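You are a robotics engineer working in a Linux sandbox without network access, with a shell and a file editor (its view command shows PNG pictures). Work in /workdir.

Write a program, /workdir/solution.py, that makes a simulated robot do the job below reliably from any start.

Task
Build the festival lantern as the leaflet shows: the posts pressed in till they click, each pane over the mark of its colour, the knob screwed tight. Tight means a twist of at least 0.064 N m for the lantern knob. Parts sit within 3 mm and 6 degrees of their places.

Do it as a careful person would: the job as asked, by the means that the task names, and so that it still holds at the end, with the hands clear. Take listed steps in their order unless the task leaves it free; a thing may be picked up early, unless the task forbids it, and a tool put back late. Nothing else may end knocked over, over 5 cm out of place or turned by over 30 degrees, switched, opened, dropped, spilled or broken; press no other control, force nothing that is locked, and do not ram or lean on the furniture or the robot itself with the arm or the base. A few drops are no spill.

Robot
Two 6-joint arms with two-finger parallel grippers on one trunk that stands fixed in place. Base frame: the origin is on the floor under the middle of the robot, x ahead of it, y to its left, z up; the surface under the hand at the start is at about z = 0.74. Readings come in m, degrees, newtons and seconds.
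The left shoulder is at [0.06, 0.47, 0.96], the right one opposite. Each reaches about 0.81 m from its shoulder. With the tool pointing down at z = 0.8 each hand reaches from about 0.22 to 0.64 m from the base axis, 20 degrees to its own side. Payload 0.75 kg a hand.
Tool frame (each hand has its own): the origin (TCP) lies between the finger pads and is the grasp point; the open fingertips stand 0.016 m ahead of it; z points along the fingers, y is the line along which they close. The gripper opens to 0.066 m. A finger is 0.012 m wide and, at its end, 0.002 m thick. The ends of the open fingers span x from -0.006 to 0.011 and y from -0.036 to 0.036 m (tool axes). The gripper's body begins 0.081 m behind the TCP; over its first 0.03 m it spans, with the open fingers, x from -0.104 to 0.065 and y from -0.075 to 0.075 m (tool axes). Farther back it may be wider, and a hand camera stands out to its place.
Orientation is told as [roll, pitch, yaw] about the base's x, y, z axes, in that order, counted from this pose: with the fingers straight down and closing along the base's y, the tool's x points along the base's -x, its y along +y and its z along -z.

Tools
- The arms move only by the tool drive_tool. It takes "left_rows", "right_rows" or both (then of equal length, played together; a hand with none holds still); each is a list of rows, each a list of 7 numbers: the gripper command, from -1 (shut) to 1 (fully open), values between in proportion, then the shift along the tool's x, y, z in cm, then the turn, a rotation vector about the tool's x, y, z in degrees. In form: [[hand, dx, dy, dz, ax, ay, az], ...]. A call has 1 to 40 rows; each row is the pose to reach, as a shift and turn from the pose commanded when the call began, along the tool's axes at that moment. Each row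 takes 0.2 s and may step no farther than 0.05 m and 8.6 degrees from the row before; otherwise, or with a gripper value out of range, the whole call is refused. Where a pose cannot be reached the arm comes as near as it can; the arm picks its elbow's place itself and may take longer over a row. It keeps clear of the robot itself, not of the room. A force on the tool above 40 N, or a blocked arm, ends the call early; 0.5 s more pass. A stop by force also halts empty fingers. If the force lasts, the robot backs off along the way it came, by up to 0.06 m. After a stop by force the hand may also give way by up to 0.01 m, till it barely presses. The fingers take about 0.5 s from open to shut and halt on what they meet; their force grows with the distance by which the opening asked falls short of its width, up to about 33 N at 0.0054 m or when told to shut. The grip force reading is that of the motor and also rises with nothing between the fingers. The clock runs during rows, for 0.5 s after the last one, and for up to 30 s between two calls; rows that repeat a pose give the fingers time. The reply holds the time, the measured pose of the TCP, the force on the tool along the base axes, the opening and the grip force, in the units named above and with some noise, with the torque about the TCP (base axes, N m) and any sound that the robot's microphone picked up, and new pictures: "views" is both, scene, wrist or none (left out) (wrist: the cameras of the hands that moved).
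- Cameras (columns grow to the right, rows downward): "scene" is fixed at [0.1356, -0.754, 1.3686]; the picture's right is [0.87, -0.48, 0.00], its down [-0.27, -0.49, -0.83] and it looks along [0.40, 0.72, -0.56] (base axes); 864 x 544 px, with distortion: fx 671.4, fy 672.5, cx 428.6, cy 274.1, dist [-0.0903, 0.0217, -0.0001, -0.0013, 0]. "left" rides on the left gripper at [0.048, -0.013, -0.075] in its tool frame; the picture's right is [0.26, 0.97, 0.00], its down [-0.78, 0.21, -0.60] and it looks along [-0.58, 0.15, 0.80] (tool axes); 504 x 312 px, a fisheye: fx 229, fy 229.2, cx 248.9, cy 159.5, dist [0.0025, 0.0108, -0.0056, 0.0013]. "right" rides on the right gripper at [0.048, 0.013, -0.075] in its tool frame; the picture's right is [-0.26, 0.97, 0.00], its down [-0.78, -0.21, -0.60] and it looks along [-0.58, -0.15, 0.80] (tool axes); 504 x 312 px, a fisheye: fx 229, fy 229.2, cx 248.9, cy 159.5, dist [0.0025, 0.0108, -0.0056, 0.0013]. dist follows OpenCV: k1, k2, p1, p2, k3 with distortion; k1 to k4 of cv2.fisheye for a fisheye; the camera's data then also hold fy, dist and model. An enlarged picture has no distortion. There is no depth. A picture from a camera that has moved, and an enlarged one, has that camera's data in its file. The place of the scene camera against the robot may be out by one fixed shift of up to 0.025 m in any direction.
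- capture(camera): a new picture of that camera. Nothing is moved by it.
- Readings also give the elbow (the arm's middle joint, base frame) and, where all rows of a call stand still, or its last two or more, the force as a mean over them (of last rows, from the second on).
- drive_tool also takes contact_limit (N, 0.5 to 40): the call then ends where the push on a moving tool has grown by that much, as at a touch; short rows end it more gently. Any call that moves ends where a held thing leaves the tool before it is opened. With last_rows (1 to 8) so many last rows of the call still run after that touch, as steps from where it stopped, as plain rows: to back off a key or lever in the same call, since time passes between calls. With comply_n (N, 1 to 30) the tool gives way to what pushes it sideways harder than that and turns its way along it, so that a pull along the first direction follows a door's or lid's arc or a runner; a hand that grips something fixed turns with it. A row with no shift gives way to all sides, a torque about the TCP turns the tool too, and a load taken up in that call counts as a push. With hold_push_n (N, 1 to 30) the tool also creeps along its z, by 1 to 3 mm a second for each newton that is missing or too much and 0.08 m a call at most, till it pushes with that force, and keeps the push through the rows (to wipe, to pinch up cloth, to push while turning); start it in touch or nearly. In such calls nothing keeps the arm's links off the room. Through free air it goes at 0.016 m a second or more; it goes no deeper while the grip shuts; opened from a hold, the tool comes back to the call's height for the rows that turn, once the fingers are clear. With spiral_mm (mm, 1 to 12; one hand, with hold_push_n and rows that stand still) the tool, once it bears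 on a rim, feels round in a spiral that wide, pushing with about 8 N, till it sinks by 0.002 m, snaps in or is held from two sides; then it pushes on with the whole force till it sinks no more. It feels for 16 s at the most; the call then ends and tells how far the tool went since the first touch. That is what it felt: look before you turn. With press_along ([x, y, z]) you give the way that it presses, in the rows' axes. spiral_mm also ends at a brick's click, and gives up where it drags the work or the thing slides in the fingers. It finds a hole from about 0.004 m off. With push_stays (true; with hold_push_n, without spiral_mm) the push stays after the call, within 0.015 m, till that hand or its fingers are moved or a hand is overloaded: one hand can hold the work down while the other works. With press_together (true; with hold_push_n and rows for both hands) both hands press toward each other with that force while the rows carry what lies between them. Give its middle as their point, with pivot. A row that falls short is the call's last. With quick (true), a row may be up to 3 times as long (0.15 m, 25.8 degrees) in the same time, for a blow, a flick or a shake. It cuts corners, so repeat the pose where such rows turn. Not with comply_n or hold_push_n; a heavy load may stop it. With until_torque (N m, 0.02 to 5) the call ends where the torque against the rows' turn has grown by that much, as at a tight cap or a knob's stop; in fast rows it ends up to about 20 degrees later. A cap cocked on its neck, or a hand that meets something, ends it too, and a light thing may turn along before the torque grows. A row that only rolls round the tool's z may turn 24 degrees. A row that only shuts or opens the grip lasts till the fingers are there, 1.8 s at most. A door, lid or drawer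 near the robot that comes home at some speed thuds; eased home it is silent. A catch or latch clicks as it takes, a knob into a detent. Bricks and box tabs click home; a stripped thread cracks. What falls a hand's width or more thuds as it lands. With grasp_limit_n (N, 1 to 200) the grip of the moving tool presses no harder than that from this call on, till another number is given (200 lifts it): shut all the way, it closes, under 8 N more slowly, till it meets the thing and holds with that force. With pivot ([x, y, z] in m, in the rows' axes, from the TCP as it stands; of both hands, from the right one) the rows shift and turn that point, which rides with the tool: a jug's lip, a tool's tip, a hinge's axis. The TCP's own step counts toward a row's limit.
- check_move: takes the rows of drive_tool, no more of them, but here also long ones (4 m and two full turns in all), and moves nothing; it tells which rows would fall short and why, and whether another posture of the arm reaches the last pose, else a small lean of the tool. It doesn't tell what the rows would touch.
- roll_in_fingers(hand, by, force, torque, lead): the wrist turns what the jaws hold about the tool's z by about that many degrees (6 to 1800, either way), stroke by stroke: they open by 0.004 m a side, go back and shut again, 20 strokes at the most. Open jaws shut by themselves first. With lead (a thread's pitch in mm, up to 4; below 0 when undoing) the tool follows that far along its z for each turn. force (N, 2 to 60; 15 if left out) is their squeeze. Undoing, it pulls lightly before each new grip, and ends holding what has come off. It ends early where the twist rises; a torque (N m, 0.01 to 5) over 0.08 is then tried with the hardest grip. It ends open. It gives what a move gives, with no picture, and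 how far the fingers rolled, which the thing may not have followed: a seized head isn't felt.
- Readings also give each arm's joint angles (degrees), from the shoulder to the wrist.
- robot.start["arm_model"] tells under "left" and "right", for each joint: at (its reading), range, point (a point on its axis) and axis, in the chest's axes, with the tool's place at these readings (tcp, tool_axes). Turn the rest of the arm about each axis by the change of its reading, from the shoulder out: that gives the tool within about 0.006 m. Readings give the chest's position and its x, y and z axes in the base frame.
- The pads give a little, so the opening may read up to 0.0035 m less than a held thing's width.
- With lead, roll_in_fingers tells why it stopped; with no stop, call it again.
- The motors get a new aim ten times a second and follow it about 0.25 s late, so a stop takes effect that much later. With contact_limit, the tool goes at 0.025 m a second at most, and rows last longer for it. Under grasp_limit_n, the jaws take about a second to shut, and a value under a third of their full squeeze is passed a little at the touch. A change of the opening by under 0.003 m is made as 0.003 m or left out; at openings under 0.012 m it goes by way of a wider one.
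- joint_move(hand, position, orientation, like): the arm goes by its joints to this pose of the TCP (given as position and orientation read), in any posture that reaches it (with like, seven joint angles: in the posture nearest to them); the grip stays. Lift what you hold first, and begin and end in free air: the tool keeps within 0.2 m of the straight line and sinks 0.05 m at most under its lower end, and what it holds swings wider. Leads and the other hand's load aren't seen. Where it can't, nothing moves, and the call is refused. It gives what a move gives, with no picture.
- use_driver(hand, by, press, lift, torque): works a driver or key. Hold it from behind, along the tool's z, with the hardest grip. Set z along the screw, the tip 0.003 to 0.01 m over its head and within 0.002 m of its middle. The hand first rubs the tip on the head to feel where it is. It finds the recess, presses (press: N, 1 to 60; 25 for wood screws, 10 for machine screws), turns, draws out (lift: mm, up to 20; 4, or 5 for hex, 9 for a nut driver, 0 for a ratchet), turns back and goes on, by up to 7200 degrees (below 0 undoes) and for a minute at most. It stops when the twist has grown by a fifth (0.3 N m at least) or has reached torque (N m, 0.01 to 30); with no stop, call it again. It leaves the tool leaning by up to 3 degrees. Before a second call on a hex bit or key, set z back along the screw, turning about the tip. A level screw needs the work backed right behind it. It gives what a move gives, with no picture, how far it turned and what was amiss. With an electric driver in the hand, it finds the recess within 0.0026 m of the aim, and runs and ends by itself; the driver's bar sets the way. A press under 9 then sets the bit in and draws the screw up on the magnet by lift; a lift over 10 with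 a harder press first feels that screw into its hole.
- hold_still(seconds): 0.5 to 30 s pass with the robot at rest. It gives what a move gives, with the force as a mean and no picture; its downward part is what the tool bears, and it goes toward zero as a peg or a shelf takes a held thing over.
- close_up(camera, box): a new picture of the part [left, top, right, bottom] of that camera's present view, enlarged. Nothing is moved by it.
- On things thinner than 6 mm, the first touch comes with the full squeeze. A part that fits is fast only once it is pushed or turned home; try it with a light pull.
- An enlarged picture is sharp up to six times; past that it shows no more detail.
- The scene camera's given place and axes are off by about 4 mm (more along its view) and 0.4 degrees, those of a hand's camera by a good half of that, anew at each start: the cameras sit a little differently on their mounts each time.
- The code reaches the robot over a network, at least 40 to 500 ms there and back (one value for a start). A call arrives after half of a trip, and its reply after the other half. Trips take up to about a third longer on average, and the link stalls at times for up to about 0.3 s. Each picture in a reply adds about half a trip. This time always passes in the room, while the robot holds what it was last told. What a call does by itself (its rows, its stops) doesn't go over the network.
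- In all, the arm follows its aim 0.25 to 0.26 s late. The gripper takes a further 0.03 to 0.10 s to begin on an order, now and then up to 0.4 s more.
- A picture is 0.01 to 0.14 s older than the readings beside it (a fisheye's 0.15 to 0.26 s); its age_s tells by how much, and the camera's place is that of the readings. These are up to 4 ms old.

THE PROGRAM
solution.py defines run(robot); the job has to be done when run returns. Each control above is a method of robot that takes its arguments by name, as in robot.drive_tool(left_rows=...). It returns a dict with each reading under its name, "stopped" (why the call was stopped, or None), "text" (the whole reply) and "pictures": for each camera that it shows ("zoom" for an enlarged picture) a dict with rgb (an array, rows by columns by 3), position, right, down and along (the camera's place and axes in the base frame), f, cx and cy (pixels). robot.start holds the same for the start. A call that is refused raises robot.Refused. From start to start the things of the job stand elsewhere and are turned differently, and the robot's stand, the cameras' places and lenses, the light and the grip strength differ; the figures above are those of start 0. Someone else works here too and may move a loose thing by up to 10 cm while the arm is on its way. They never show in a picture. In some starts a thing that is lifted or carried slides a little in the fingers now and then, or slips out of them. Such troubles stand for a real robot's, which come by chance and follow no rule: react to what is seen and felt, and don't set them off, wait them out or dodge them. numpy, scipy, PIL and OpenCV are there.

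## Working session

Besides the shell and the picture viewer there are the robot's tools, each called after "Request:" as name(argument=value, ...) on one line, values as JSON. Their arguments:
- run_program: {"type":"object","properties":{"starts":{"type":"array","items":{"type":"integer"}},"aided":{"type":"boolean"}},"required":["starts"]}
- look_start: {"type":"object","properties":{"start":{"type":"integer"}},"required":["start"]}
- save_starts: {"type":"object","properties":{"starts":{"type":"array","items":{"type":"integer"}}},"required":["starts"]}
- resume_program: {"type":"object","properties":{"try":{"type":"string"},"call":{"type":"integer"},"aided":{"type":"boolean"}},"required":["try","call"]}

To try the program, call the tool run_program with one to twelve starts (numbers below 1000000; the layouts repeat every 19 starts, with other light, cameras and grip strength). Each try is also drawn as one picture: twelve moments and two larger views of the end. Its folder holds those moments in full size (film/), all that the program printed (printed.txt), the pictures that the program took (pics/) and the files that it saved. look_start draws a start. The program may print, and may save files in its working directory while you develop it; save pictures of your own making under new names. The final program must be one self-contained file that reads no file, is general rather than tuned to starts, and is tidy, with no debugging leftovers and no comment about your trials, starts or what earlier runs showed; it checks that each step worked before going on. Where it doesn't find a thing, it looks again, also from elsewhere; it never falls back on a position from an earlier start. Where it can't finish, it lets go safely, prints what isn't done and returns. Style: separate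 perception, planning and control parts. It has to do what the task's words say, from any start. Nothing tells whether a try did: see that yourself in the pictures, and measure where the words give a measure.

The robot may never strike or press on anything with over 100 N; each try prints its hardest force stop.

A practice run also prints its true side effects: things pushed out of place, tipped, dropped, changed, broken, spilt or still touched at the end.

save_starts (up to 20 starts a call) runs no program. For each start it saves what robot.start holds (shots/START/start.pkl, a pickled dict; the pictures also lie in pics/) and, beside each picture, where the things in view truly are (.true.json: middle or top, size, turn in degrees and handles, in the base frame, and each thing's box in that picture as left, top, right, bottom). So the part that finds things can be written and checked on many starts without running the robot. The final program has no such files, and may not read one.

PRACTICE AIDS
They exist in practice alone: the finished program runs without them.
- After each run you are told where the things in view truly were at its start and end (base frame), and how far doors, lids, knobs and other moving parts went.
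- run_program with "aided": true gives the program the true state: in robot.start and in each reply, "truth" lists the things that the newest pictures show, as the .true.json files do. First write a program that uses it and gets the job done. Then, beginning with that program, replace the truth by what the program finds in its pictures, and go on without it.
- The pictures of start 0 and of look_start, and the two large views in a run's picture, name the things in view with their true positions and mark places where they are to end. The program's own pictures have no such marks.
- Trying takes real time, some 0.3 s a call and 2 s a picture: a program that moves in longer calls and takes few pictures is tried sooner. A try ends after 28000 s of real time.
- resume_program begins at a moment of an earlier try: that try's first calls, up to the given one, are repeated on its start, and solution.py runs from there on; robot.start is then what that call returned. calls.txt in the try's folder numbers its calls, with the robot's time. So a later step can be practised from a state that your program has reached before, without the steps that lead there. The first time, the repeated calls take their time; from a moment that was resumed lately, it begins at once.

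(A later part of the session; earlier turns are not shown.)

```bash
cd /workdir && cat dev/src/c_vision.py dev/src/d_chain.py
```

```text
# ======================================================================================
# Perception
# ======================================================================================

REACHES = (1.5 * MM, 0.8 * MM, 0.5 * MM)      # how far a fit looks for each edge, round by round


class Lens:
    """A pinhole or fisheye projection."""

    def __init__(self, data):
        self.focal = np.array([data["f"], data.get("fy", data["f"])], float)
        self.centre = np.array([data["cx"], data["cy"]], float)
        self.fisheye = np.array(data["dist"], float) if data.get("model") == "fisheye" else None
        self.size = np.array(data["rgb"].shape[1::-1])

    def project(self, rays):
        if self.fisheye is None:
            return self.centre + self.focal * rays[..., :2] / np.maximum(rays[..., 2:], 1e-4)
        off = np.maximum(norm(rays[..., :2], axis=-1, keepdims=True), 1e-9)
        angle = np.arctan2(off, rays[..., 2:])
        k1, k2, k3, k4 = self.fisheye
        a2 = np.minimum(angle, 1.5) ** 2
        return self.centre + self.focal * rays[..., :2] / off * angle * (1 + a2 * (k1 + a2 * (k2 + a2 * (k3 + a2 * k4))))

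    def inside(self, pixels, border=2):
        within = np.all((pixels > border) & (pixels < self.size - 1 - border), axis=-1)
        if self.fisheye is not None:
            within &= norm(pixels - self.centre, axis=-1) < 0.49 * self.size[0]
        return within


class Picture:
    """What a hand's camera saw, with the camera's true pose and the things that block its view."""

    def __init__(self, data, pose, blockers):
        self.lens, self.rgb = Lens(data), np.asarray(data["rgb"], np.float32)
        self.smooth = cv2.GaussianBlur(self.rgb, (0, 0), 0.8)
        self.pose, self.blockers = pose, blockers

    @property
    def eye(self):
        return self.pose[:3, 3]

    def project(self, points):
        return self.lens.project((points - self.eye) @ self.pose[:3, :3])

    def shows(self, points, others=()):
        """Whether the points lie in the picture, clear of the fingers and of other things."""
        shown = self.lens.inside(self.project(points))
        for (shape, pose), margin in [(b, 1.5 * MM) for b in self.blockers] + [(o, 0.7 * MM) for o in others]:
            rest = np.flatnonzero(shown)
            if len(rest):
                local = inv(pose)
                shown[rest] = ~shape.hides(apply(local, self.eye), apply(local, points[rest]), margin)
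        return shown

    def sample(self, pixels, image=None):
        pixels = pixels.astype(np.float32).reshape(len(pixels), -1, 2)
        return cv2.remap(self.smooth if image is None else image, pixels, None, cv2.INTER_LINEAR,
                         borderMode=cv2.BORDER_REPLICATE)


class Probes:
    """Short scan lines across the edges that a thing would show in a picture."""

    SPACING = 0.5

    def __init__(self, picture, shape, pose, reach, others):
        points, tangents, tints = shape.edges(apply(inv(pose), picture.eye))
        world = apply(pose, points)
        shown = picture.shows(world, others)
        points, tangents, tints, world = points[shown], tangents[shown], tints[shown], world[shown]
        pixels = picture.project(world)
        moves = np.stack([picture.project(world + 1e-5 * axis) - pixels for axis in pose[:3, :3].T], -1) / 1e-5
        along = np.einsum("nij,nj->ni", moves, tangents)
        across = unit(along[:, ::-1] * [1, -1])
        pull = np.einsum("ni,nij->nj", across, moves)
        self.count = len(points)
        self.scale = norm(pull, axis=1)                       # pixels for each metre
        self.jacobian = np.c_[pull, np.cross(points, pull)]   # pixels for each unit of twist
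        self.weight = np.minimum(norm(along, axis=1) / np.maximum(self.scale, 1e-9), 1)
        if not self.count:
            return
        self.half = int(np.clip(reach * np.median(self.scale), 2.5, 90) / self.SPACING) + 2
        self.offsets = np.arange(-self.half, self.half + 1) * self.SPACING
        lines = pixels[:, None] + across[:, None] * self.offsets[:, None]
        colours = np.mean([picture.sample(lines + (unit(along) * k)[:, None]) for k in (-1.5, 0, 1.5)], axis=0)
        change = np.gradient(colours, self.SPACING, axis=1)
        self.steepness = norm(change, axis=2)
        relative = change / (colours + 15)
        strength = self.steepness / (norm(colours, axis=2) + 40)
        agreement = np.einsum("nsc,nc->ns", unit(relative), tints)
        gate = np.where(tints.any(1)[:, None], np.clip(agreement * 2 - 0.4, 0, 1), 1)
        self.response = np.tanh((strength / 0.025) ** 1.5) * gate * picture.lens.inside(lines, 1)
        self.peaks = np.zeros(self.response.shape, bool)
        middle = self.steepness[:, 1:-1]
        self.peaks[:, 1:-1] = (middle > self.steepness[:, :-2]) & (middle >= self.steepness[:, 2:])
        self.quality = self.peaks * self.response * np.sqrt(self.steepness / (self.steepness.max(1, keepdims=True) + 1e-6))

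    def scores(self, steps, blur):
        """How well the edges are met after each of these twists."""
        kernel = np.exp(-0.5 * (np.arange(-3 * blur, 3 * blur + 0.1, self.SPACING) / blur) ** 2)
        side = len(kernel) // 2
        padded = np.pad(self.quality, ((0, 0), (side, len(kernel))))
        spread = np.max([padded[:, i:i + len(self.offsets)] * k for i, k in enumerate(kernel)], axis=0)
        spread[:, [0, -1]] = 0
        spread = (spread * self.weight[:, None]).astype(np.float32)
        rows = np.arange(self.count)
        out = []
        for chunk in np.array_split(steps, len(steps) // 2000 + 1):
            index = np.clip(np.rint(chunk @ self.jacobian.T / self.SPACING).astype(int) + self.half, 0, 2 * self.half)
            out.append(spread[rows, index].sum(1))
        return np.concatenate(out)

    def match(self, reach):
        """For each scan line the offset of the likeliest edge, in pixels, and its strength."""
        sigma = np.maximum(reach * self.scale / 1.5, 1.2)[:, None]
        i = np.clip((self.quality * np.exp(-0.5 * (self.offsets / sigma) ** 2)).argmax(1), 1, 2 * self.half - 1)
        rows = np.arange(self.count)
        before, top, after = (self.steepness[rows, i + k] for k in (-1, 0, 1))
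        fine = np.clip(0.5 * (before - after) / np.minimum(before - 2 * top + after, -1e-6), -1, 1)
        return self.offsets[i] + fine * self.SPACING, self.response[rows, i] * self.peaks[rows, i]


class Fit:
    """A pose found in pictures: share is the part of the expected edges that was met."""

    def __init__(self, pose, share=0.0, count=0, covariance=None):
        self.pose, self.share, self.count, self.covariance = pose, share, count, covariance


def spread_of(shifts, turns, about=np.eye(4)):
    """A covariance of a thing's twists, from deviations in millimetres and degrees of a frame on it."""
    rotation, place = about[:3, :3], about[:3, 3]
    carry = np.block([[rotation, np.cross(place, rotation.T).T], [np.zeros((3, 3)), rotation]])
    return carry @ np.diag(np.r_[np.broadcast_to(shifts, 3) * MM, np.broadcast_to(turns, 3) * DEG] ** 2) @ carry.T


def scan_poses(pictures, shape, pose, covariance, others, keep):
    """The best few poses on a grid that spans the uncertainty of the given pose."""
    root = np.linalg.cholesky(covariance)
    first = [p for p in (Probes(picture, shape, pose, 0, others) for picture in pictures) if p.count]
    if not first:
        return [pose]
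    moved = np.vstack([p.jacobian @ root / p.scale[:, None] for p in first])
    probes = [p for p in (Probes(picture, shape, pose, 2.5 * norm(moved, axis=1).max(), others) for picture in pictures)
              if p.count]
    effect = np.vstack([p.jacobian @ root for p in probes])
    values, directions = np.linalg.eigh(effect.T @ effect / len(effect))
    sizes = np.sqrt(np.maximum(values, 1e-12))
    cell = 1.2
    while np.prod(2 * np.floor(2.5 * sizes / cell) + 1) > 30000:
        cell *= 1.15
    grid = np.stack(np.meshgrid(*[np.arange(-n, n + 1) * cell / size for size, n in
                                  zip(sizes, np.floor(2.5 * sizes / cell))]), -1).reshape(-1, 6)
    grid = grid[norm(grid, axis=1) < 3.2]
    steps = grid @ directions.T @ root.T
    scores = sum(p.scores(steps, 0.75 * cell) for p in probes) / len(effect) - 0.004 * (grid ** 2).sum(1)
    best = []
    for _ in range(keep):
        i = scores.argmax()
        best.append(pose @ twist(steps[i]))
        scores[norm((grid - grid[i]) * sizes, axis=1) < 2.5 * cell] = -np.inf
        if np.isinf(scores.max()):
            break
    return best


def refine_pose(pictures, shape, pose, expected, covariance, others, reaches):
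    """Pulls the thing's edges onto those of the pictures, from a pose that is nearly right."""
    stiffness = inv(covariance)
    fit = Fit(pose)
    for reach in reaches:
        probes = [p for p in (Probes(picture, shape, pose, reach, others) for picture in pictures) if p.count]
        if not probes:
            return fit
        offsets, strengths = (np.concatenate(x) for x in zip(*[p.match(reach) for p in probes]))
        jacobian, scale, weight = (np.concatenate([getattr(p, name) for p in probes])
                                   for name in ("jacobian", "scale", "weight"))
        noise = np.hypot(0.3, 0.1 * MM * scale)
        drift = untwist(inv(expected) @ pose)
        step = np.zeros(6)
        for width in np.geomspace(np.maximum(reach * scale / 2, noise), noise, 6):
            miss = offsets - jacobian @ step
            trust = 0.25 * weight * strengths / (1 + (miss / width) ** 2) ** 2 / noise ** 2
            information = jacobian.T @ (jacobian * trust[:, None]) + stiffness
            step = np.linalg.solve(information, jacobian.T @ (trust * offsets) - stiffness @ drift)
        pose = pose @ twist(step)
        met = weight * np.minimum(2 * strengths, 1) * np.exp(-0.5 * ((offsets - jacobian @ step) / (2 * noise)) ** 2)
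        fit = Fit(pose, met.sum() / weight.sum(), met.sum(), inv(information))
    return fit


def fit_pose(pictures, shape, expected, covariance, others=(), keep=3):
    """The pose near the expected one at which the shape fits the pictures best."""
    fits = [refine_pose(pictures, shape, pose, expected, covariance, others, REACHES)
            for pose in scan_poses(pictures, shape, expected, covariance, others, keep)]

    def merit(fit):
        drift = untwist(inv(expected) @ fit.pose)
        return fit.share - 0.004 * drift @ np.linalg.solve(covariance, drift)

    return max(fits, key=merit)


def fit_slid(picture, shape, expected, covariance, others, slides):
    """Like fit_pose, for a thing that may also have slid along its own z by any of these lengths."""
    fit = fit_pose([picture], shape, expected, covariance, others)
    fits = [(fit.share, fit)]
    for slide in slides:
        start = fit.pose @ shift(z=slide)
        other = refine_pose([picture], shape, start, start, covariance, others, REACHES)
        fits.append((other.share - 0.01 - abs(slide), other))
    return max(fits, key=lambda option: option[0])[1]


def tints_of(rgb):
    """Colours as the logarithms of red over green, of blue over green and of their brightness."""
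    logs = np.log(np.asarray(rgb, np.float32) + 10)
    return np.stack([logs[..., 0] - logs[..., 1], logs[..., 2] - logs[..., 1], logs.mean(-1)], -1)


def vivid_likeness(rgb, paint):
    """From 0 to 1, how much each pixel has the hue and depth of a paint, however bright."""
    def chroma(values):
        logs = np.log(np.asarray(values, np.float32) + 10)
        return logs - logs.mean(-1, keepdims=True)

    pixels, wanted = chroma(rgb), chroma(PAINT[paint])
    depth = norm(pixels, axis=-1) + 1e-6
    cosine = pixels @ unit(wanted) / depth
    return np.clip((cosine - 0.8) / 0.12, 0, 1) * np.clip(depth / norm(wanted) * 5 - 1.2, 0, 1)


class TopView:
    """A picture laid onto a grid over the table, as if all that it shows lay at one height."""

    CELL = 3 * MM
    UNSEEN = 0.25

    def __init__(self, picture, area=WORK_AREA, others=()):
        self.picture, self.others = picture, others
        self.grid = np.stack(np.meshgrid(*[np.arange(a, b, self.CELL) for a, b in zip(*area)], [TABLE], indexing="ij"), -1)[:, :, 0]
        self.pixels, self.paint, self.layer = (functools.cache(f) for f in (self.pixels, self.paint, self.layer))

    def pixels(self, height):
        points = self.grid + UP * height
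        return self.picture.project(points), self.picture.shows(points.reshape(-1, 3), self.others).reshape(points.shape[:2])

    def paint(self, name):
        """How much each pixel looks like a paint. Plain paints are told by comparing them with the table."""
        picture = self.picture
        if isinstance(name, tuple):
            return np.max([self.paint(one) for one in name], axis=0)
        if name not in PLAIN_PAINT:
            return vivid_likeness(picture.smooth, name).astype(np.float32)
        tints = tints_of(picture.smooth)
        table = picture.sample(picture.project(TABLE_SAMPLES), tints)[picture.shows(TABLE_SAMPLES), 0]
        warm = table[vivid_likeness(np.exp(np.c_[table[:, 0], 0 * table[:, 0], table[:, 1]] + 5), "table") > 0.5]
        table = np.median(warm[warm[:, 2] >= np.median(warm[:, 2]) - 0.15], axis=0) if len(warm) > 20 else tints_of(PAINT["table"])
        middle, spread = np.array(PLAIN_PAINT[name])
        return np.exp(-0.5 * (((tints - table - middle) / spread) ** 2).sum(-1) ** 2 / 4).astype(np.float32)

    def layer(self, paint, height):
        pixels, shown = self.pixels(height)
        return np.where(shown, self.picture.sample(pixels, self.paint(paint)), self.UNSEEN).astype(np.float32)

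    def mean_around(self, layer, points):
        """For each cell the mean of the layer at these points around it."""
        index = np.rint(points[:, :2] / self.CELL).astype(int)
        half = np.abs(index).max()
        kernel = np.zeros((2 * half + 1, 2 * half + 1), np.float32)
        np.add.at(kernel, tuple((index + half).T), 1 / len(points))
        return cv2.filter2D(layer, -1, kernel, borderType=cv2.BORDER_REPLICATE)

    def spot(self, pattern, count):
        """The likeliest places of a pattern: scores, and poses on the table."""
        scores = np.array([sum(weight * self.mean_around(self.layer(paint, height), points @ turn(UP * yaw).T)
                               for paint, height, points, weight in pattern.patches) for yaw in pattern.yaws])
        best, yaws = scores.max(0), pattern.yaws[scores.argmax(0)]
        found = []
        for _ in range(count):
            cell = np.unravel_index(best.argmax(), best.shape)
            found.append((best[cell], upright(self.grid[cell], yaws[cell])))
            best[norm(self.grid - self.grid[cell], axis=2) < 0.02] = -np.inf
        return found


def pane_colour(picture, pose, others):
    """The colour of the pane at this pose, or None if it does not show plainly."""
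    points = apply(pose, box(np.linspace(-0.022, 0.022, 12), [0], np.linspace(0.03, 0.1, 15)))
    points = points[picture.shows(points, others)]
    if len(points) < 10:
        return None
    rgb = picture.sample(picture.project(points))
    votes = np.array([vivid_likeness(rgb, colour).mean() for colour in PANE_COLOURS])
    return PANE_COLOURS[votes.argmax()] if votes.max() > 0.2 + 2 * np.median(votes) else None


def free_table(views, base):
    """For each cell of the views' grid, how far it is to the nearest place that is not bare table."""
    bare = np.max([view.layer("table", 0) for view in views], axis=0) > 0.5
    bare |= norm(views[0].grid - base, axis=2) < 0.095
    bare = cv2.morphologyEx(bare.astype(np.uint8), cv2.MORPH_CLOSE, np.ones((4, 4), np.uint8))
    return cv2.distanceTransform(np.pad(bare, 1), cv2.DIST_L2, 5)[1:-1, 1:-1] * TopView.CELL
# ======================================================================================
# Planning
# ======================================================================================

JOINTS = [0, 1, 3, 4, 5, 6]          # the readings hold one entry that is no joint
LEAST_ELBOW = 33 * DEG               # straighter than this the arm cannot be placed well
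LEAST_WRIST = 14 * DEG               # and straighter than this the wrist winds up
LIMIT_MARGIN = 7 * DEG


def tool_rotation(yaw, tilt=0.0, lean=0.0):
    """Fingers down and turned by yaw; tilt swings them away from the camera, lean to the side."""
    return turn(UP * yaw) @ turn([0, -tilt, 0]) @ turn([lean, 0, 0]) @ FINGERS_DOWN


def camera_pose(picture):
    axes = np.array([picture["right"], picture["down"], picture["along"]], float).T
    return frame(Rotation.from_matrix(axes).as_matrix(), picture["position"])


class Chain:
    """The kinematics of one arm. Joint angles are always those that the motors read."""

    def __init__(self, start, side):
        model = start["arm_model"][side]
        chest = frame(np.array(start["chest axes"]).T, start["chest position"])
        self.home = np.array(model["at"])[JOINTS] * DEG
        self.axes = unit(np.array(model["axis"])[JOINTS] @ chest[:3, :3].T)
        self.points = apply(chest, np.array(model["point"])[JOINTS])
        self.limits = np.array(model["range"])[JOINTS] * DEG + [LIMIT_MARGIN, -LIMIT_MARGIN]
        self.limits[[2, 4], 0] = LEAST_ELBOW, LEAST_WRIST
        axes = Rotation.from_matrix(np.array(model["tool_axes"]).T).as_matrix()
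        self.tool = chest @ frame(axes, model["tcp"])
        self.shoulder = self.points[1]
        self.hand_length = norm(self.tool[:3, 3] - self.points[4])
        self.given_mount = inv(self.tool) @ camera_pose(start["pictures"][side])
        self.mount = self.given_mount
        self.offsets = np.zeros(6)

    def links(self, q):
        """The tool's pose as the motors read it, with each joint's axis and point."""
        pose, axes, points = np.eye(4), np.empty((6, 3)), np.empty((6, 3))
        for j, (axis, point, angle) in enumerate(zip(self.axes, self.points, q - self.home)):
            axes[j], points[j] = pose[:3, :3] @ axis, pose[:3, :3] @ point + pose[:3, 3]
            rotation = turn(axis * angle)
            pose = pose @ frame(rotation, point - rotation @ point)
        return pose @ self.tool, axes, points

    def read_pose(self, q):
        return self.links(q)[0]

    def pose(self, q):
        """Where the tool truly is."""
        return self.links(q + self.offsets)[0]

    def jacobian(self, q, point):
        """How a point that rides with the tool shifts and turns with each joint."""
        _, axes, points = self.links(q + self.offsets)
        return np.vstack([np.cross(axes, point - points).T, axes.T])

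    def read_joints(self, target, seed):
        """The joint angles near the seed at which the motors read this pose, or None."""
        q = np.array(seed, float)
        for _ in range(30):
            pose, axes, points = self.links(q)
            error = np.r_[target[:3, 3] - pose[:3, 3],
                          cv2.Rodrigues(target[:3, :3] @ pose[:3, :3].T)[0].ravel()]
            if np.abs(error).max() < 2e-5:
                return q
            jac = np.vstack([np.cross(axes, pose[:3, 3] - points).T, axes.T])
            step = np.linalg.solve(jac.T @ jac + 1e-7 * np.eye(6), jac.T @ error)
            q += step * min(1, 0.5 / np.abs(step).max())
        return None

    def wrist(self, pose):
        return pose[:3, 3] - self.hand_length * pose[:3, 2]

    def stretch(self, pose):
        return norm(self.wrist(pose) - self.shoulder)

    def joints(self, target, seed=None, slack=0.0):
        """The joint angles, within their limits and the slack, that truly bring the tool to a pose, or None."""
        if not 0.2 < self.stretch(target) < 0.603:
            return None
        if seed is None:
            azimuth = bearing(self.wrist(target) - self.shoulder)
            roll = wrap(bearing(target[:3, 1]) - np.pi / 2 - azimuth)
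            seed = np.array([azimuth * self.axes[0, 2], 0.5, 1.3, 0.0, 1.3, 0.0])
            seed[5] = roll * np.sign(self.links(seed)[1][5, 2])
        q = self.read_joints(target, seed + self.offsets)
        if q is None:
            return None
        q -= self.offsets
        return q if np.all((q > self.limits[:, 0] - slack) & (q < self.limits[:, 1] + slack)) else None

    def sharpen(self, q, read_pose, turn_error):
        """Joint angles that are known only roughly, made exact by the pose that was read with them."""
        pose, axes, points = self.links(q)
        weights = 1 / np.r_[[0.05 * MM] * 3, [turn_error] * 3]
        jac = np.vstack([np.cross(axes, pose[:3, 3] - points).T, axes.T]) * weights[:, None]
        return q + np.linalg.solve(jac.T @ jac + np.eye(6) / (0.05 * DEG) ** 2, jac.T @ (gap(pose, read_pose) * weights))

    def nudge(self, q, target, tip, fixed, give=0.15 * MM):
        """Joint angles near q that bring the tip, a point of the tool, to where the target pose has it.

        The fixed joints stay as they are; the tool's tilt and, by give, the tip's height make up for that.
        """
        weights = 1 / np.r_[0.1 * MM, 0.1 * MM, give, 1 * DEG, 1 * DEG, 0.5 * DEG]
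        free = np.setdiff1d(np.arange(6), fixed)
        q = q.copy()
        for _ in range(2):
            pose = self.pose(q)
            error = np.r_[apply(target, tip) - apply(pose, tip), gap(pose, target)[3:]] * weights
            jac = self.jacobian(q, apply(pose, tip))[:, free] * weights[:, None]
            q[free] += np.linalg.solve(jac.T @ jac + np.eye(len(free)) / (3 * DEG) ** 2, jac.T @ error)
        return q

    def line(self, q, target, step):
        """Joint angles along the straight way of the tool to a pose, or None."""
        start = self.pose(q)
        move = gap(start, target)
        count = int(np.ceil(max(norm(move[:3]) / step, norm(move[3:]) / (5 * DEG), 1)))
        path = []
        for share in np.arange(1, count + 1) / count:
            q = self.joints(frame(turn(move[3:] * share) @ start[:3, :3], start[:3, 3] + move[:3] * share), q, 5 * DEG)
            if q is None:
                return None
            path.append(q)
        return path

    def swing(self, q, goal):
        """Joint angles from one posture to another: the wrist goes straight and never winds up."""
        first, last = self.pose(q), self.pose(goal)
        a, b = self.wrist(first), self.wrist(last)
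        far = max(norm(b - a), norm(last[:3, 3] - first[:3, 3]))
        count = int(np.ceil(max(far / 0.035, np.abs(goal - q).max() / (6.5 * DEG), 1)))
        path = []
        for share in np.arange(1, count) / count:
            between = q + (goal - q) * share
            rotation = self.pose(between)[:3, :3]
            found = self.joints(frame(rotation, a + (b - a) * share + self.hand_length * rotation[:, 2]), between)
            path.append(between if found is None else found)
        return path + [goal]


def calibrate(chains, sightings):
    """Fits joint offsets and camera mounts to sightings of the lantern base.

    A sighting holds the arm's side, its joint angles, the base's pose in the camera's frame
    and a key that is the same for all sightings of the base in one place. Returns the base's
    pose for each key.
    """
    sides, keys = list(chains), sorted({s[3] for s in sightings})
    first = {}
    for side, q, seen, key in reversed(sightings):
        pose = chains[side].pose(q) @ chains[side].mount @ seen
        first[key] = [pose[0, 3], pose[1, 3], yaw_of(pose)]
    spread = np.tile(np.r_[[1.5 * DEG] * 6, [2 * MM] * 3, [0.25 * DEG] * 3], len(sides))

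    def unpack(x):
        arms = {side: (x[12 * i:12 * i + 6], chains[side].given_mount @ twist(x[12 * i + 6:12 * i + 12]))
                for i, side in enumerate(sides)}
        rest = x[len(spread):]
        bases = {key: upright((*rest[1 + 3 * i:3 + 3 * i], rest[0]), rest[3 + 3 * i]) for i, key in enumerate(keys)}
        return arms, bases

    def errors(x):
        arms, bases = unpack(x)
        out = [x[:len(spread)] / spread, [(x[len(spread)] - TABLE - BASE_HEIGHT) / (2 * MM)]]
        for side, q, seen, key in sightings:
            offsets, mount = arms[side]
            miss = inv(bases[key]) @ chains[side].read_pose(q + offsets) @ mount @ seen
            out += [miss[:3, 3] / (0.25 * MM), cv2.Rodrigues(miss[:3, :3])[0].ravel() / (0.1 * DEG)]
        return np.concatenate(out)

    guess = np.concatenate([np.r_[chains[side].offsets, untwist(inv(chains[side].given_mount) @ chains[side].mount)]
                            for side in sides] + [[TABLE + BASE_HEIGHT]] + [first[key] for key in keys])
    rough = least_squares(errors, guess, x_scale=0.01, max_nfev=10).x
    arms, bases = unpack(least_squares(errors, rough, x_scale=0.01, loss="soft_l1", f_scale=2, max_nfev=15).x)
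    for side, (offsets, mount) in arms.items():
        chains[side].offsets, chains[side].mount = offsets, mount
    return bases
```

```bash
cd /workdir && cat dev/src/e_world.py dev/src/f_arm.py
```

```text
class Thing:
    """A shape at a pose. It rides with its holder: another thing, an arm or nothing."""

    def __init__(self, kind, pose, holder=None):
        self.kind, self.shape, self.local, self.holder = kind, SHAPES[kind], pose, holder
        self.colour = None

    @property
    def pose(self):
        return self.local if self.holder is None else self.holder.pose @ self.local

    @property
    def position(self):
        return self.pose[:3, 3]

    def put(self, pose, holder=None):
        self.holder, self.local = holder, pose if holder is None else inv(holder.pose) @ pose


class World:
    """All things whose places are known."""

    def __init__(self):
        self.things = [Thing("robot", np.eye(4))]
        self.floor = TABLE + 0.145       # the hands stay above all that may stand there, till it has been seen

    def add(self, kind, pose, holder=None):
        self.things.append(Thing(kind, pose, holder))
        return self.things[-1]

    def on(self, holder, kind=None):
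        return [thing for thing in self.things if thing.holder is holder and kind in (None, thing.kind)]

    def family(self, thing):
        return [thing, *self.on(thing)]

    def landmarks(self, thing):
        """The parts on a thing that help to place it. The bare marks tell more than the first few posts."""
        parts = [part for part in self.on(thing) if part.kind not in ROUND_KINDS]
        return parts if thing.kind == "rack" or len(parts) >= 6 else []

    def group(self, thing):
        return Group([(thing.shape, np.eye(4))] + [(part.shape, part.local) for part in self.landmarks(thing)])

    def scenery(self, without=()):
        return [(thing.shape, thing.pose) for thing in self.things if thing not in without]


class Clearance:
    """Tells how far a hand and its load stay from the table and from the things not ignored."""

    def __init__(self, world, opening, load=None, ignore=()):
        """load is a shape with its pose in the tool's frame."""
        self.cloud = np.vstack([apply(pose, shape.cloud) for shape, pose in world.scenery(ignore)])
        parts = [(solid, shift(y=side * opening / 2)) for finger, side in zip(FINGERS, (1, -1)) for solid in finger.solids]
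        parts += [(solid, np.eye(4)) for solid in HAND.solids]
        if load:
            parts.append((load[0].hull, load[1]))
        self.planes = [solid.planes @ inv(pose) for solid, pose in parts]
        corners = [apply(pose, solid.corners) for solid, pose in parts]
        self.bounds = [(c.min(0) - 0.03, c.max(0) + 0.03) for c in corners]
        self.corners, self.floor = np.vstack(corners), world.floor

    def __call__(self, tool):
        corners = apply(tool, self.corners)
        room = min(corners[:, 2].min() - self.floor, 0.03)
        near = self.cloud[self.cloud[:, 2] > corners[:, 2].min() - 0.03]
        local = apply(inv(tool), near[norm(near - tool[:3, 3], axis=1) < 0.3])
        for planes, (low, high) in zip(self.planes, self.bounds):
            points = local[np.all((local > low) & (local < high), axis=1)]
            if len(points):
                room = min(room, (points @ planes[:, :3].T + planes[:, 3]).max(1).min())
        return room


ROUTE_MARGIN = 0.018


def plan_route(chain, clearance, q, goal):
    """Joint angles along a way between two postures that keeps clear of everything, or None."""
    ends = [chain.pose(q), chain.pose(goal)]
    rooms = [clearance(end) for end in ends]

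    def free_leg(a, b):
        path = chain.swing(a, b)
        for before, after in zip([a] + path, path):
            for pose in (chain.pose((before + after) / 2), chain.pose(after)):
                need = min(room - 2 * MM + 0.25 * norm(pose[:3, 3] - end[:3, 3]) for end, room in zip(ends, rooms))
                if clearance(pose) < min(need, ROUTE_MARGIN):
                    return None
        return path

    def through(vias):
        stops, path = [q, *vias, goal], []
        for a, b in zip(stops, stops[1:]):
            leg = None if b is None else free_leg(a, b)
            if leg is None:
                return None
            path += leg + leg[-1:]
        return path

    def raised(seed, z):
        pose = chain.pose(seed)
        pose[2, 3] = max(pose[2, 3], z)
        inward = unit((chain.shoulder - pose[:3, 3]) * [1, 1, 0])
        options = (chain.joints(frame(position=inward * back) @ pose, seed) for back in np.arange(0, 0.13, 0.01))
        return next((option for option in options if option is not None), None)

    def proposals():
        yield []
        for z in np.arange(min(end[2, 3] for end in ends) + 0.03, 1.13, 0.025):
            yield [raised(end, z) for end, pose in zip((q, goal), ends) if pose[2, 3] < z]
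        random = np.random.default_rng(0)
        for _ in range(150):
            seeds = [q + (goal - q) * share for share in np.sort(random.random(random.integers(1, 3)))]
            yield [chain.joints(frame(position=random.normal((0, 0, 0.05), 0.06)) @ chain.pose(seed), seed)
                   for seed in seeds]

    return next((path for path in map(through, proposals()) if path), None)


def view_posture(chain, target, distance, roll=0.0, tilt=0.0, lean=0.0, off=22 * DEG):
    """Joint angles at which the camera sees a point from a distance, so far off the tool's axis, or None."""
    rotation = tool_rotation(bearing(target - chain.shoulder) + roll, tilt, lean)
    sight = chain.mount[:3, 3] * [1, 0, 1] + distance * np.array([-np.sin(off), 0, np.cos(off)])
    return chain.joints(frame(rotation, target - rotation @ sight))




def free_view(chain, clearance, target, distance, *angles):
    """Like view_posture, but from farther off where the hand would otherwise come near to something."""
    for more in np.arange(0, 0.2, 0.025):
        q = view_posture(chain, target, distance + more, *angles)
        if q is not None and clearance(chain.pose(q)) > 0.025:
            return q
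    return None


def grips_at(point, yaws, tilts, spot=PAD):
    """Poses of the tool, in a thing's frame, with a spot of the tool at a point. Takes millimetres and degrees."""
    return [frame(tool_rotation(yaw * DEG, tilt * DEG), np.array(point) * MM) @ shift(*-spot)
            for tilt in tilts for yaw in yaws]


def turned(poses, angles):
    return [upright((0, 0, 0), angle * DEG) @ pose for angle in angles for pose in poses]


class Handling:
    """How one kind of part is taken and put in. Lengths are given in millimetres.

    width is what the fingers close on and opening how far they open for it; angles are the turns that
    leave the part as it was; foot is its lowest point and depth how far that goes into the seat;
    lift frees it from where it stood, and watch is the height from which the seat shows past it.
    """

    def __init__(self, grips, width, opening, angles, depth, lift, watch, foot=0):
        self.grips, self.angles = grips, angles
        self.width, self.opening, self.depth, self.lift, self.watch = np.array([width, opening, depth, lift, watch]) * MM
        self.foot = UP * foot * MM


ROUND, SIXFOLD, TWOFOLD = range(0, 360, 20), range(0, 360, 60), (0, 180)
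HANDLING = {
    "candle": Handling(grips_at((0, 0, 31), ROUND, (15, 25, 35)), 38, 62, ROUND, 6, 25, 25),
    "post": Handling(grips_at((0, 0, 82), range(30, 390, 60), (0, 12, 22, 32)), 17, 38, SIXFOLD, 13, 32, 15, foot=-13),
    "pane": Handling(turned([grip for tilt in (0, 12, -12, 24, -24) for grip in grips_at((tilt / 3, 0, 92), [0], [tilt])],
                            TWOFOLD), 3, 24, TWOFOLD, 106, 30, 20),
    "ring": Handling(turned(grips_at((0, 54.8, 7), TWOFOLD, (0, 12, -12)), SIXFOLD), 29, 52, SIXFOLD, 10, 25, 20),
    "dome": Handling(grips_at((0, 0, 48), ROUND, (0, 12, 24, 34)), 23, 48, ROUND, 6, 25, 25),
    "knob": Handling(grips_at((-PAD[0] / MM, 0, 9.5), [0], [0]), 24, 46, ROUND, 5, 25, 42),
}
HANDLING["knob"].grips = turned(HANDLING["knob"].grips, ROUND)
BASE_GRIPS = turned(grips_at((0, 48.1, -2), TWOFOLD, (0, 15, -15)), SIXFOLD)
POST_GRIPS = turned(grips_at((SOCKET_CIRCLE / MM, 0, 99), (90, 270), [0]), SIXFOLD)
PIN_GRIPS = grips_at((0, 0, POST_BODY / MM - 1), range(30, 390, 60), (0, 12, 22), FINGERTIP)


def rise_over(shape, grip):
    """How far above a grip the fingertips are clear of the thing."""
    return shape.corners[:, 2].max() - apply(grip, PAD)[2] + 0.02


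def strain(q):
    """How awkward a posture is: near 0 for an easy one."""
    if q is None:
        return np.inf
    degrees = q / DEG
    return (max(52 - degrees[2], 0) / 14) ** 2 + (max(40 - degrees[4], 0) / 18) ** 2 + (degrees[3] / 45) ** 2 + (degrees[5] / 130) ** 2


def calibration_postures(chain, clearance, base, count):
    """Postures that show the base and differ as much as they can; the plainest one comes first."""
    pool = []
    for angles in itertools.product((0, 40, -40, 80, -80), (10, -12, 28), (0, 25, -25)):
        q = free_view(chain, clearance, base[:3, 3], 0.25, *np.array(angles) * DEG)
        eye = None if q is None else (chain.pose(q) @ chain.mount)[:3, 3]
        if strain(q) < 2.5 and ROBOT_PLATE.hides(eye, apply(base, BASE.corners), 0.01).mean() < 0.2:
            pool.append(q)
    chosen = pool[:1]
    while len(chosen) < min(count, len(pool)):
        chosen.append(max(pool, key=lambda q: min(norm((q - other) * [1, 1, 1, 1.5, 1, 0.7]) for other in chosen)))
    return chosen[:1] + sorted(chosen[1:], key=lambda q: q[5])


def strain_over(chain, pose, rise):
    """The strain of going straight up and down between a pose and a height above it."""
    low = chain.joints(pose)
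    return np.inf if low is None else max(strain(low), strain(chain.joints(shift(z=rise) @ pose, low)))


def slant(grip, scale):
    return ((np.pi - tilt_of(grip)) / scale) ** 2


def crowding(room):
    return np.inf if room < 1.5 * MM else (max(9 * MM - room, 0) / (5 * MM)) ** 2


def choose_seat(chain, clearance, handling, seat, held):
    """The easiest of the ways in which a part held like this fits its seat: the cost and the part's pose."""
    best = (np.inf, None)
    for angle in handling.angles:
        pose = seat @ upright((0, 0, 0), angle * DEG)
        cost = strain_over(chain, pose @ inv(held), handling.depth + handling.watch)
        if cost < best[0]:
            best = min(best, (cost + crowding(clearance(pose @ inv(held))), pose), key=lambda option: option[0])
    return best


def choose_grip(chain, world, thing, seat):
    """The grip by which a part is most easily taken and put in its seat, or None."""
    handling = HANDLING[thing.kind]
    clearance = Clearance(world, handling.opening, ignore=[thing])
    options = [(strain_over(chain, thing.pose @ grip, max(rise_over(thing.shape, grip), handling.lift))
                + slant(grip, 35 * DEG), grip) for grip in handling.grips]
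    best = (np.inf, None)
    for cost, grip in sorted(options, key=lambda option: option[0]):
        if cost < best[0]:
            cost += crowding(clearance(thing.pose @ grip))
        if cost < best[0]:
            cost += choose_seat(chain, clearance, handling, seat, inv(grip))[0]
        if cost < best[0]:
            best = (cost, grip)
    return best[1]


def choose_touch(chain, clearance, thing, grips):
    """The easiest of these grips on a thing that stays where it is: the cost and the grip."""
    options = [(strain_over(chain, thing.pose @ grip, rise_over(thing.shape, grip)) + slant(grip, 20 * DEG), grip)
               for grip in grips]
    return min(((cost + crowding(clearance(thing.pose @ grip)), grip) for cost, grip in options if cost < np.inf),
               key=lambda option: option[0], default=(np.inf, None))


def haul_poses(start, move, angle):
    count = int(max(norm(move) / (6 * MM), abs(angle) / (4 * DEG))) + 2
    return [upright(start[:3, 3] + move * share, yaw_of(start) + angle * share) for share in np.linspace(0, 1, count)]


def choose_haul(chain, clearance, grips, poses):
    """The easiest grip by which the lantern can be drawn through these poses: the cost and the grip."""
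    best = (np.inf, None)
    for grip in grips:
        cost, q = strain_over(chain, poses[0] @ grip, 0.04) + slant(grip, 20 * DEG), None
        worst = strain_over(chain, poses[-1] @ grip, 0.04)
        for pose in poses[::3]:
            if cost + worst < best[0]:
                q = chain.joints(pose @ grip, q)
                worst = max(worst, strain(q) + crowding(clearance(pose @ grip)))
        if cost + worst < best[0]:
            best = (cost + worst, grip)
    return best


def choose_work_place(grid, room, base, left, right):
    """A place for the lantern that both arms reach well, and to which the base can slide over bare table."""
    def away(chain):
        return norm((grid - chain.shoulder)[..., :2], axis=2)

    cost = (2 * np.maximum(away(right) - 0.525, 0) + np.maximum(away(left) - 0.55, 0) + np.maximum(0.29 - grid[..., 0], 0)
            + 3 * np.maximum(0.094 - room, 0) + 0.02 * norm(grid - base, axis=2))
    start = np.array(np.unravel_index(norm(grid - base, axis=2).argmin(), cost.shape))
    least = min(room[tuple(start)], 0.084)
    for cell in zip(*np.unravel_index(np.argsort(cost, axis=None), cost.shape)):
        if room[tuple(np.linspace(start, cell, 30).round().astype(int).T)].min() >= least:
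            return grid[cell]
# ======================================================================================
# Control
# ======================================================================================

STIFFNESS = np.array([250.0, 320.0, 180.0, 60.0, 135.0, 60.0])     # N m for each radian
PLAY = np.array([0.12, 0.7, 0.4, 0.25, 0.3, 0.2]) * DEG            # how far friction lets a joint trail
WAIST, SHOULDER, ELBOW, WRIST, ROLL = 0, 1, 2, 4, 5
ROLL_END = 165 * DEG


class Arm:
    """Drives one arm in joint space, making up for the sag and the friction of its joints."""

    def __init__(self, robot, side):
        self.robot, self.side = robot, side
        self.chain = Chain(robot.start, side)
        self.lens = Lens(robot.start["pictures"][side])
        sag = np.array([0.0, 1.1, 0.45, 0.0, 0.0, 0.0]) * DEG
        self.lag = np.array([sag - PLAY, sag + PLAY])     # angle less command, when turning up and down
        self.wrist_lag = -0.15 * DEG                      # the same after the wrist has taken a run-up
        self.grip, self.clicks = 1.0, 0
        self.absorb(robot.start)
        self.cast_off()

    def absorb(self, reply):
        """Takes over the readings of a reply."""
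        def reading(name):
            return np.array(reply[f"{self.side}_{name}"], float)

        rotation = Rotation.from_euler("xyz", reading("orientation"), degrees=True).as_matrix() @ FINGERS_DOWN
        self.measured = frame(rotation, reading("position"))
        self.q = self.chain.sharpen(reading("joint angles")[JOINTS] * DEG, self.measured, 0.03 * DEG)
        self.opening = float(reading("gripper_width"))
        self.clicks += any(sound in str(reply.get("heard")) for sound in ("snap", "click"))
        self.reply = reply

    @property
    def pose(self):
        return self.chain.pose(self.q)

    def anchor(self):
        """Makes a short joint move, after which the commanded pose is known exactly."""
        like = self.reply[f"{self.side}_joint angles"]
        for step in [(0, 0, 0.015), (0, 0, 0), (0.02, 0, 0), (0, 0, -0.01), (0.02, 0, -0.01)]:
            target = shift(*step) @ self.measured
            angles = Rotation.from_matrix(target[:3, :3] @ FINGERS_DOWN).as_euler("xyz", degrees=True)
            try:
                self.absorb(self.robot.joint_move(hand=self.side, position=target[:3, 3].tolist(),
                                                  orientation=angles.tolist(), like=like))
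            except self.robot.Refused:
                continue
            aim = self.chain.read_joints(target, self.q)
            if aim is not None:
                self.aim, self.anchored = aim, True
                return
        self.cast_off()

    def cast_off(self):
        """Guesses the commands, at the start and after a stop."""
        self.aim, self.anchored = self.q - self.lag.mean(0), False

    def play(self, rows, aim, **options):
        """Sends rows that end at these commanded joint angles. Returns why the arm was stopped, or None."""
        reply = self.robot.drive_tool(**{f"{self.side}_rows": [[self.grip, *map(float, row)] for row in rows]}, **options)
        self.absorb(reply)
        self.aim = aim
        stopped = reply["stopped"] or next((text for name, text in reply.items() if "out of reach" in name), None)
        if stopped:
            self.cast_off()
        return stopped

    def drive(self, aims):
        """Goes through commanded joint angles, one row for each or more."""
        steps, last = [], self.aim
        for aim in aims:
            move = gap(self.chain.read_pose(last), self.chain.read_pose(aim))
            count = int(np.ceil(max(norm(move[:3]) / 0.045, norm(move[3:]) / (7.8 * DEG), 1)))
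            steps += [last + (aim - last) * (i + 1) / count for i in range(count)]
            last = aim
        while steps:
            origin = inv(self.chain.read_pose(self.aim))
            moves = (untwist(origin @ self.chain.read_pose(aim)) for aim in steps[:40])
            rows = [np.r_[move[:3] * 100, move[3:] / DEG]
                    for move in itertools.takewhile(lambda move: norm(move[3:]) < 165 * DEG, moves)]
            stopped = self.play(rows, steps[len(rows) - 1])
            if stopped:
                raise Upset(stopped)
            steps = steps[len(rows):]

    def roll(self, angle, step, **options):
        """Turns the last joint alone to an angle. Returns why the arm was stopped, or None."""
        turns = np.linspace(0, angle - self.aim[ROLL], int(abs(angle - self.aim[ROLL]) / step) + 2)[1:]
        sense = np.sign(self.chain.axes[ROLL] @ self.chain.tool[:3, 2])
        return self.play([(0, 0, 0, 0, 0, sense * part / DEG) for part in turns], np.r_[self.aim[:ROLL], angle], **options)

    def travel(self, path):
        """Goes briskly along a path of joint angles, to within a few millimetres."""
        self.drive([q - self.lag.mean(0) for q in path])

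    def creep(self, path, free=True):
        """Goes slowly along a path, each command leading its joint by the lag that was last seen.

        free tells that nothing is touched on the way, so that the lag can be learnt from it.
        """
        aims, aim, turned, sense = [], self.aim, self.q, np.zeros(6)
        for q in path:
            moving = np.abs(q - turned) > 0.03 * DEG
            sense, turned = np.where(moving, np.sign(q - turned), sense), np.where(moving, q, turned)
            aim = np.select([sense > 0, sense < 0], q - self.lag, aim)
            aims.append(aim)
        self.drive(aims + aims[-1:])
        if free and self.anchored:
            miss = np.clip(self.q - path[-1], -0.5 * DEG, 0.5 * DEG)
            self.lag += miss * np.array([sense > 0, sense < 0]) * np.where(miss * sense < 0, 0.8, 0.5)

    def slide(self, target, step=5 * MM, **options):
        """Creeps straight to a pose."""
        path = self.chain.line(self.q, target, step)
        if path is None:
            raise Upset(f"the {self.side} hand cannot reach on")
        self.creep(path, **options)

    def rise(self, height, step=8 * MM, **options):
        """Goes straight up or, where that is out of reach, up and back toward the shoulder."""
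        inward = unit((self.chain.shoulder - self.pose[:3, 3]) * [1, 1, 0])
        targets = [frame(position=(UP + inward * back) * height) @ self.pose for back in (0, 0.15, 0.3, 0.5, 0.8)]
        self.slide(next((one for one in targets if self.chain.line(self.q, one, step)), targets[0]), step, **options)

    def eased_aim(self):
        """Commands at which the joints rest in the middle of their play."""
        return self.aim + np.clip(self.q - self.lag.mean(0) - self.aim, -PLAY, PLAY)

    def steps_to(self, tip, goal):
        """The turns of waist, shoulder and wrist that bring the tip, a point of the tool, to a goal."""
        joints, q = [WAIST, SHOULDER, WRIST], self.q.copy()
        for _ in range(2):
            point = apply(self.chain.pose(q), tip)
            q[joints] += np.linalg.solve(self.chain.jacobian(q, point)[:3, joints], goal - point)
        return q - self.q

    def settle(self, tip, goal, tolerance=0.6 * MM, tries=10):
        """Sets waist and wrist so that the shoulder alone would take the tip to the goal. Returns the miss.

        The other joints rest, since they move in jerks. The wrist does so too, unless it takes a run-up.
        """
        aim = self.eased_aim()
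        for attempt in range(tries + 1):
            steps = self.steps_to(tip, goal)
            misses = np.abs(steps) * norm(self.chain.jacobian(self.q, apply(self.pose, tip))[:2], axis=0)
            miss = np.hypot(misses[WAIST], misses[WRIST])
            if miss < tolerance * (1 + 0.08 * attempt) or attempt == tries:
                return miss
            wanted, aims = self.q + steps, []
            waist, wrist = misses[[WAIST, WRIST]] > 0.6 * tolerance
            sense = int(steps[WAIST] < 0)
            if waist:
                aim[WAIST] = wanted[WAIST] - self.lag[sense, WAIST]
            if wrist:
                aim[WRIST] = wanted[WRIST] - self.wrist_lag
                aims = [aim - 0.9 * DEG * (np.arange(6) == WRIST)] * 2
            self.drive(aims + [aim.copy()])
            error = np.clip(self.q - wanted, -0.3 * DEG, 0.3 * DEG)
            self.lag[sense, WAIST] += 0.45 * error[WAIST] * waist
            self.wrist_lag += 0.35 * error[WRIST] * wrist

    def sink(self, tip, goal):
        """Takes the tip to the goal's height by the shoulder alone."""
        step = self.steps_to(tip, goal)[SHOULDER]
        aim = self.eased_aim()
        first, last = aim[SHOULDER], self.q[SHOULDER] + step - self.lag[int(step < 0), SHOULDER]
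        self.drive([np.where(np.arange(6) == SHOULDER, angle, aim) for angle in [*np.linspace(first, last, 6), last]])

    def dip(self, target, tip, step=2 * MM, **options):
        """Creeps a short way to a pose with the elbow at rest, since the elbow moves in jerks."""
        start, path = apply(self.pose, tip), [self.q]
        way = apply(target, tip) - start
        count = int(norm(way) / step) + 1
        for left in np.arange(count - 1, -1, -1) / count:
            path.append(self.chain.nudge(path[-1], shift(z=-way[2] * left) @ target, tip, [ELBOW]))
        self.creep(path[1:], **options)

    def bear_down(self, tip, force, start):
        """Adds to the commands at the start what makes the tip push straight down with a force."""
        aim = start - self.chain.jacobian(self.q, apply(self.pose, tip))[2] * force / STIFFNESS
        self.drive([self.aim + (aim - self.aim) * share for share in (0.25, 0.5, 0.75, 1, 1)])

    def press(self, tip, forces):
        """Presses the tip down with one force after the other, till something clicks."""
        start, clicks = self.eased_aim(), self.clicks
        for force in forces:
            if self.clicks == clicks:
                self.bear_down(tip, force, start)
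        self.relax()

    def screw(self, force, torque, step):
        """Bears down and rolls on as far as the wrist can. Tells whether the twist reached the torque."""
        self.bear_down(np.zeros(3), force, self.eased_aim())
        stopped = self.roll(min(ROLL_END, self.aim[ROLL] + 39 * step), step, until_torque=torque)
        if stopped and "torque" not in stopped:
            raise Upset(stopped)
        self.relax()
        return bool(stopped)

    def relax(self):
        aim = self.q - self.lag.mean(0)
        self.drive([(self.aim + aim) / 2, aim])

    def set_opening(self, opening):
        self.grip = float(np.clip(2 * opening / FULL_OPENING - 1, -1, 1))

    def move_fingers(self, opening):
        self.set_opening(opening)
        self.drive([self.aim] * 2)

    def grips(self, width):
        """Whether the fingers are shut on something of about this width."""
        return self.grip < -0.99 and max(width - 5 * MM, 0.25 * width) < self.opening < width + 5 * MM

    def fingers(self, pose=None, opening=None):
        """The two fingers as shapes with their poses."""
        pose = self.pose if pose is None else pose
        half = (self.opening if opening is None else opening) / 2
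        return [(FINGERS[0], pose @ shift(y=half)), (FINGERS[1], pose @ shift(y=-half))]

    def as_picture(self, data):
        self.q = self.chain.sharpen(self.q, camera_pose(data) @ inv(self.chain.given_mount), 0.005 * DEG)
        picture = Picture(data, self.pose @ self.chain.mount, self.fingers())
        picture.chain, picture.q = self.chain, self.q
        return picture

    def capture(self):
        return self.as_picture(self.robot.capture(camera=self.side)["pictures"][self.side])

    def close_up(self, points, border=4):
        """An enlarged picture of the part of the view in which these points lie."""
        pixels = self.lens.project(apply(inv(self.pose @ self.chain.mount), points))
        low = np.clip(pixels.min(0) - border, 0, self.lens.size - 30)
        high = np.clip(pixels.max(0) + border, low + 30, self.lens.size)
        reply = self.robot.close_up(camera=self.side, box=[int(v) for v in (*low, *high)])
        return self.as_picture(reply["pictures"]["zoom"])
```

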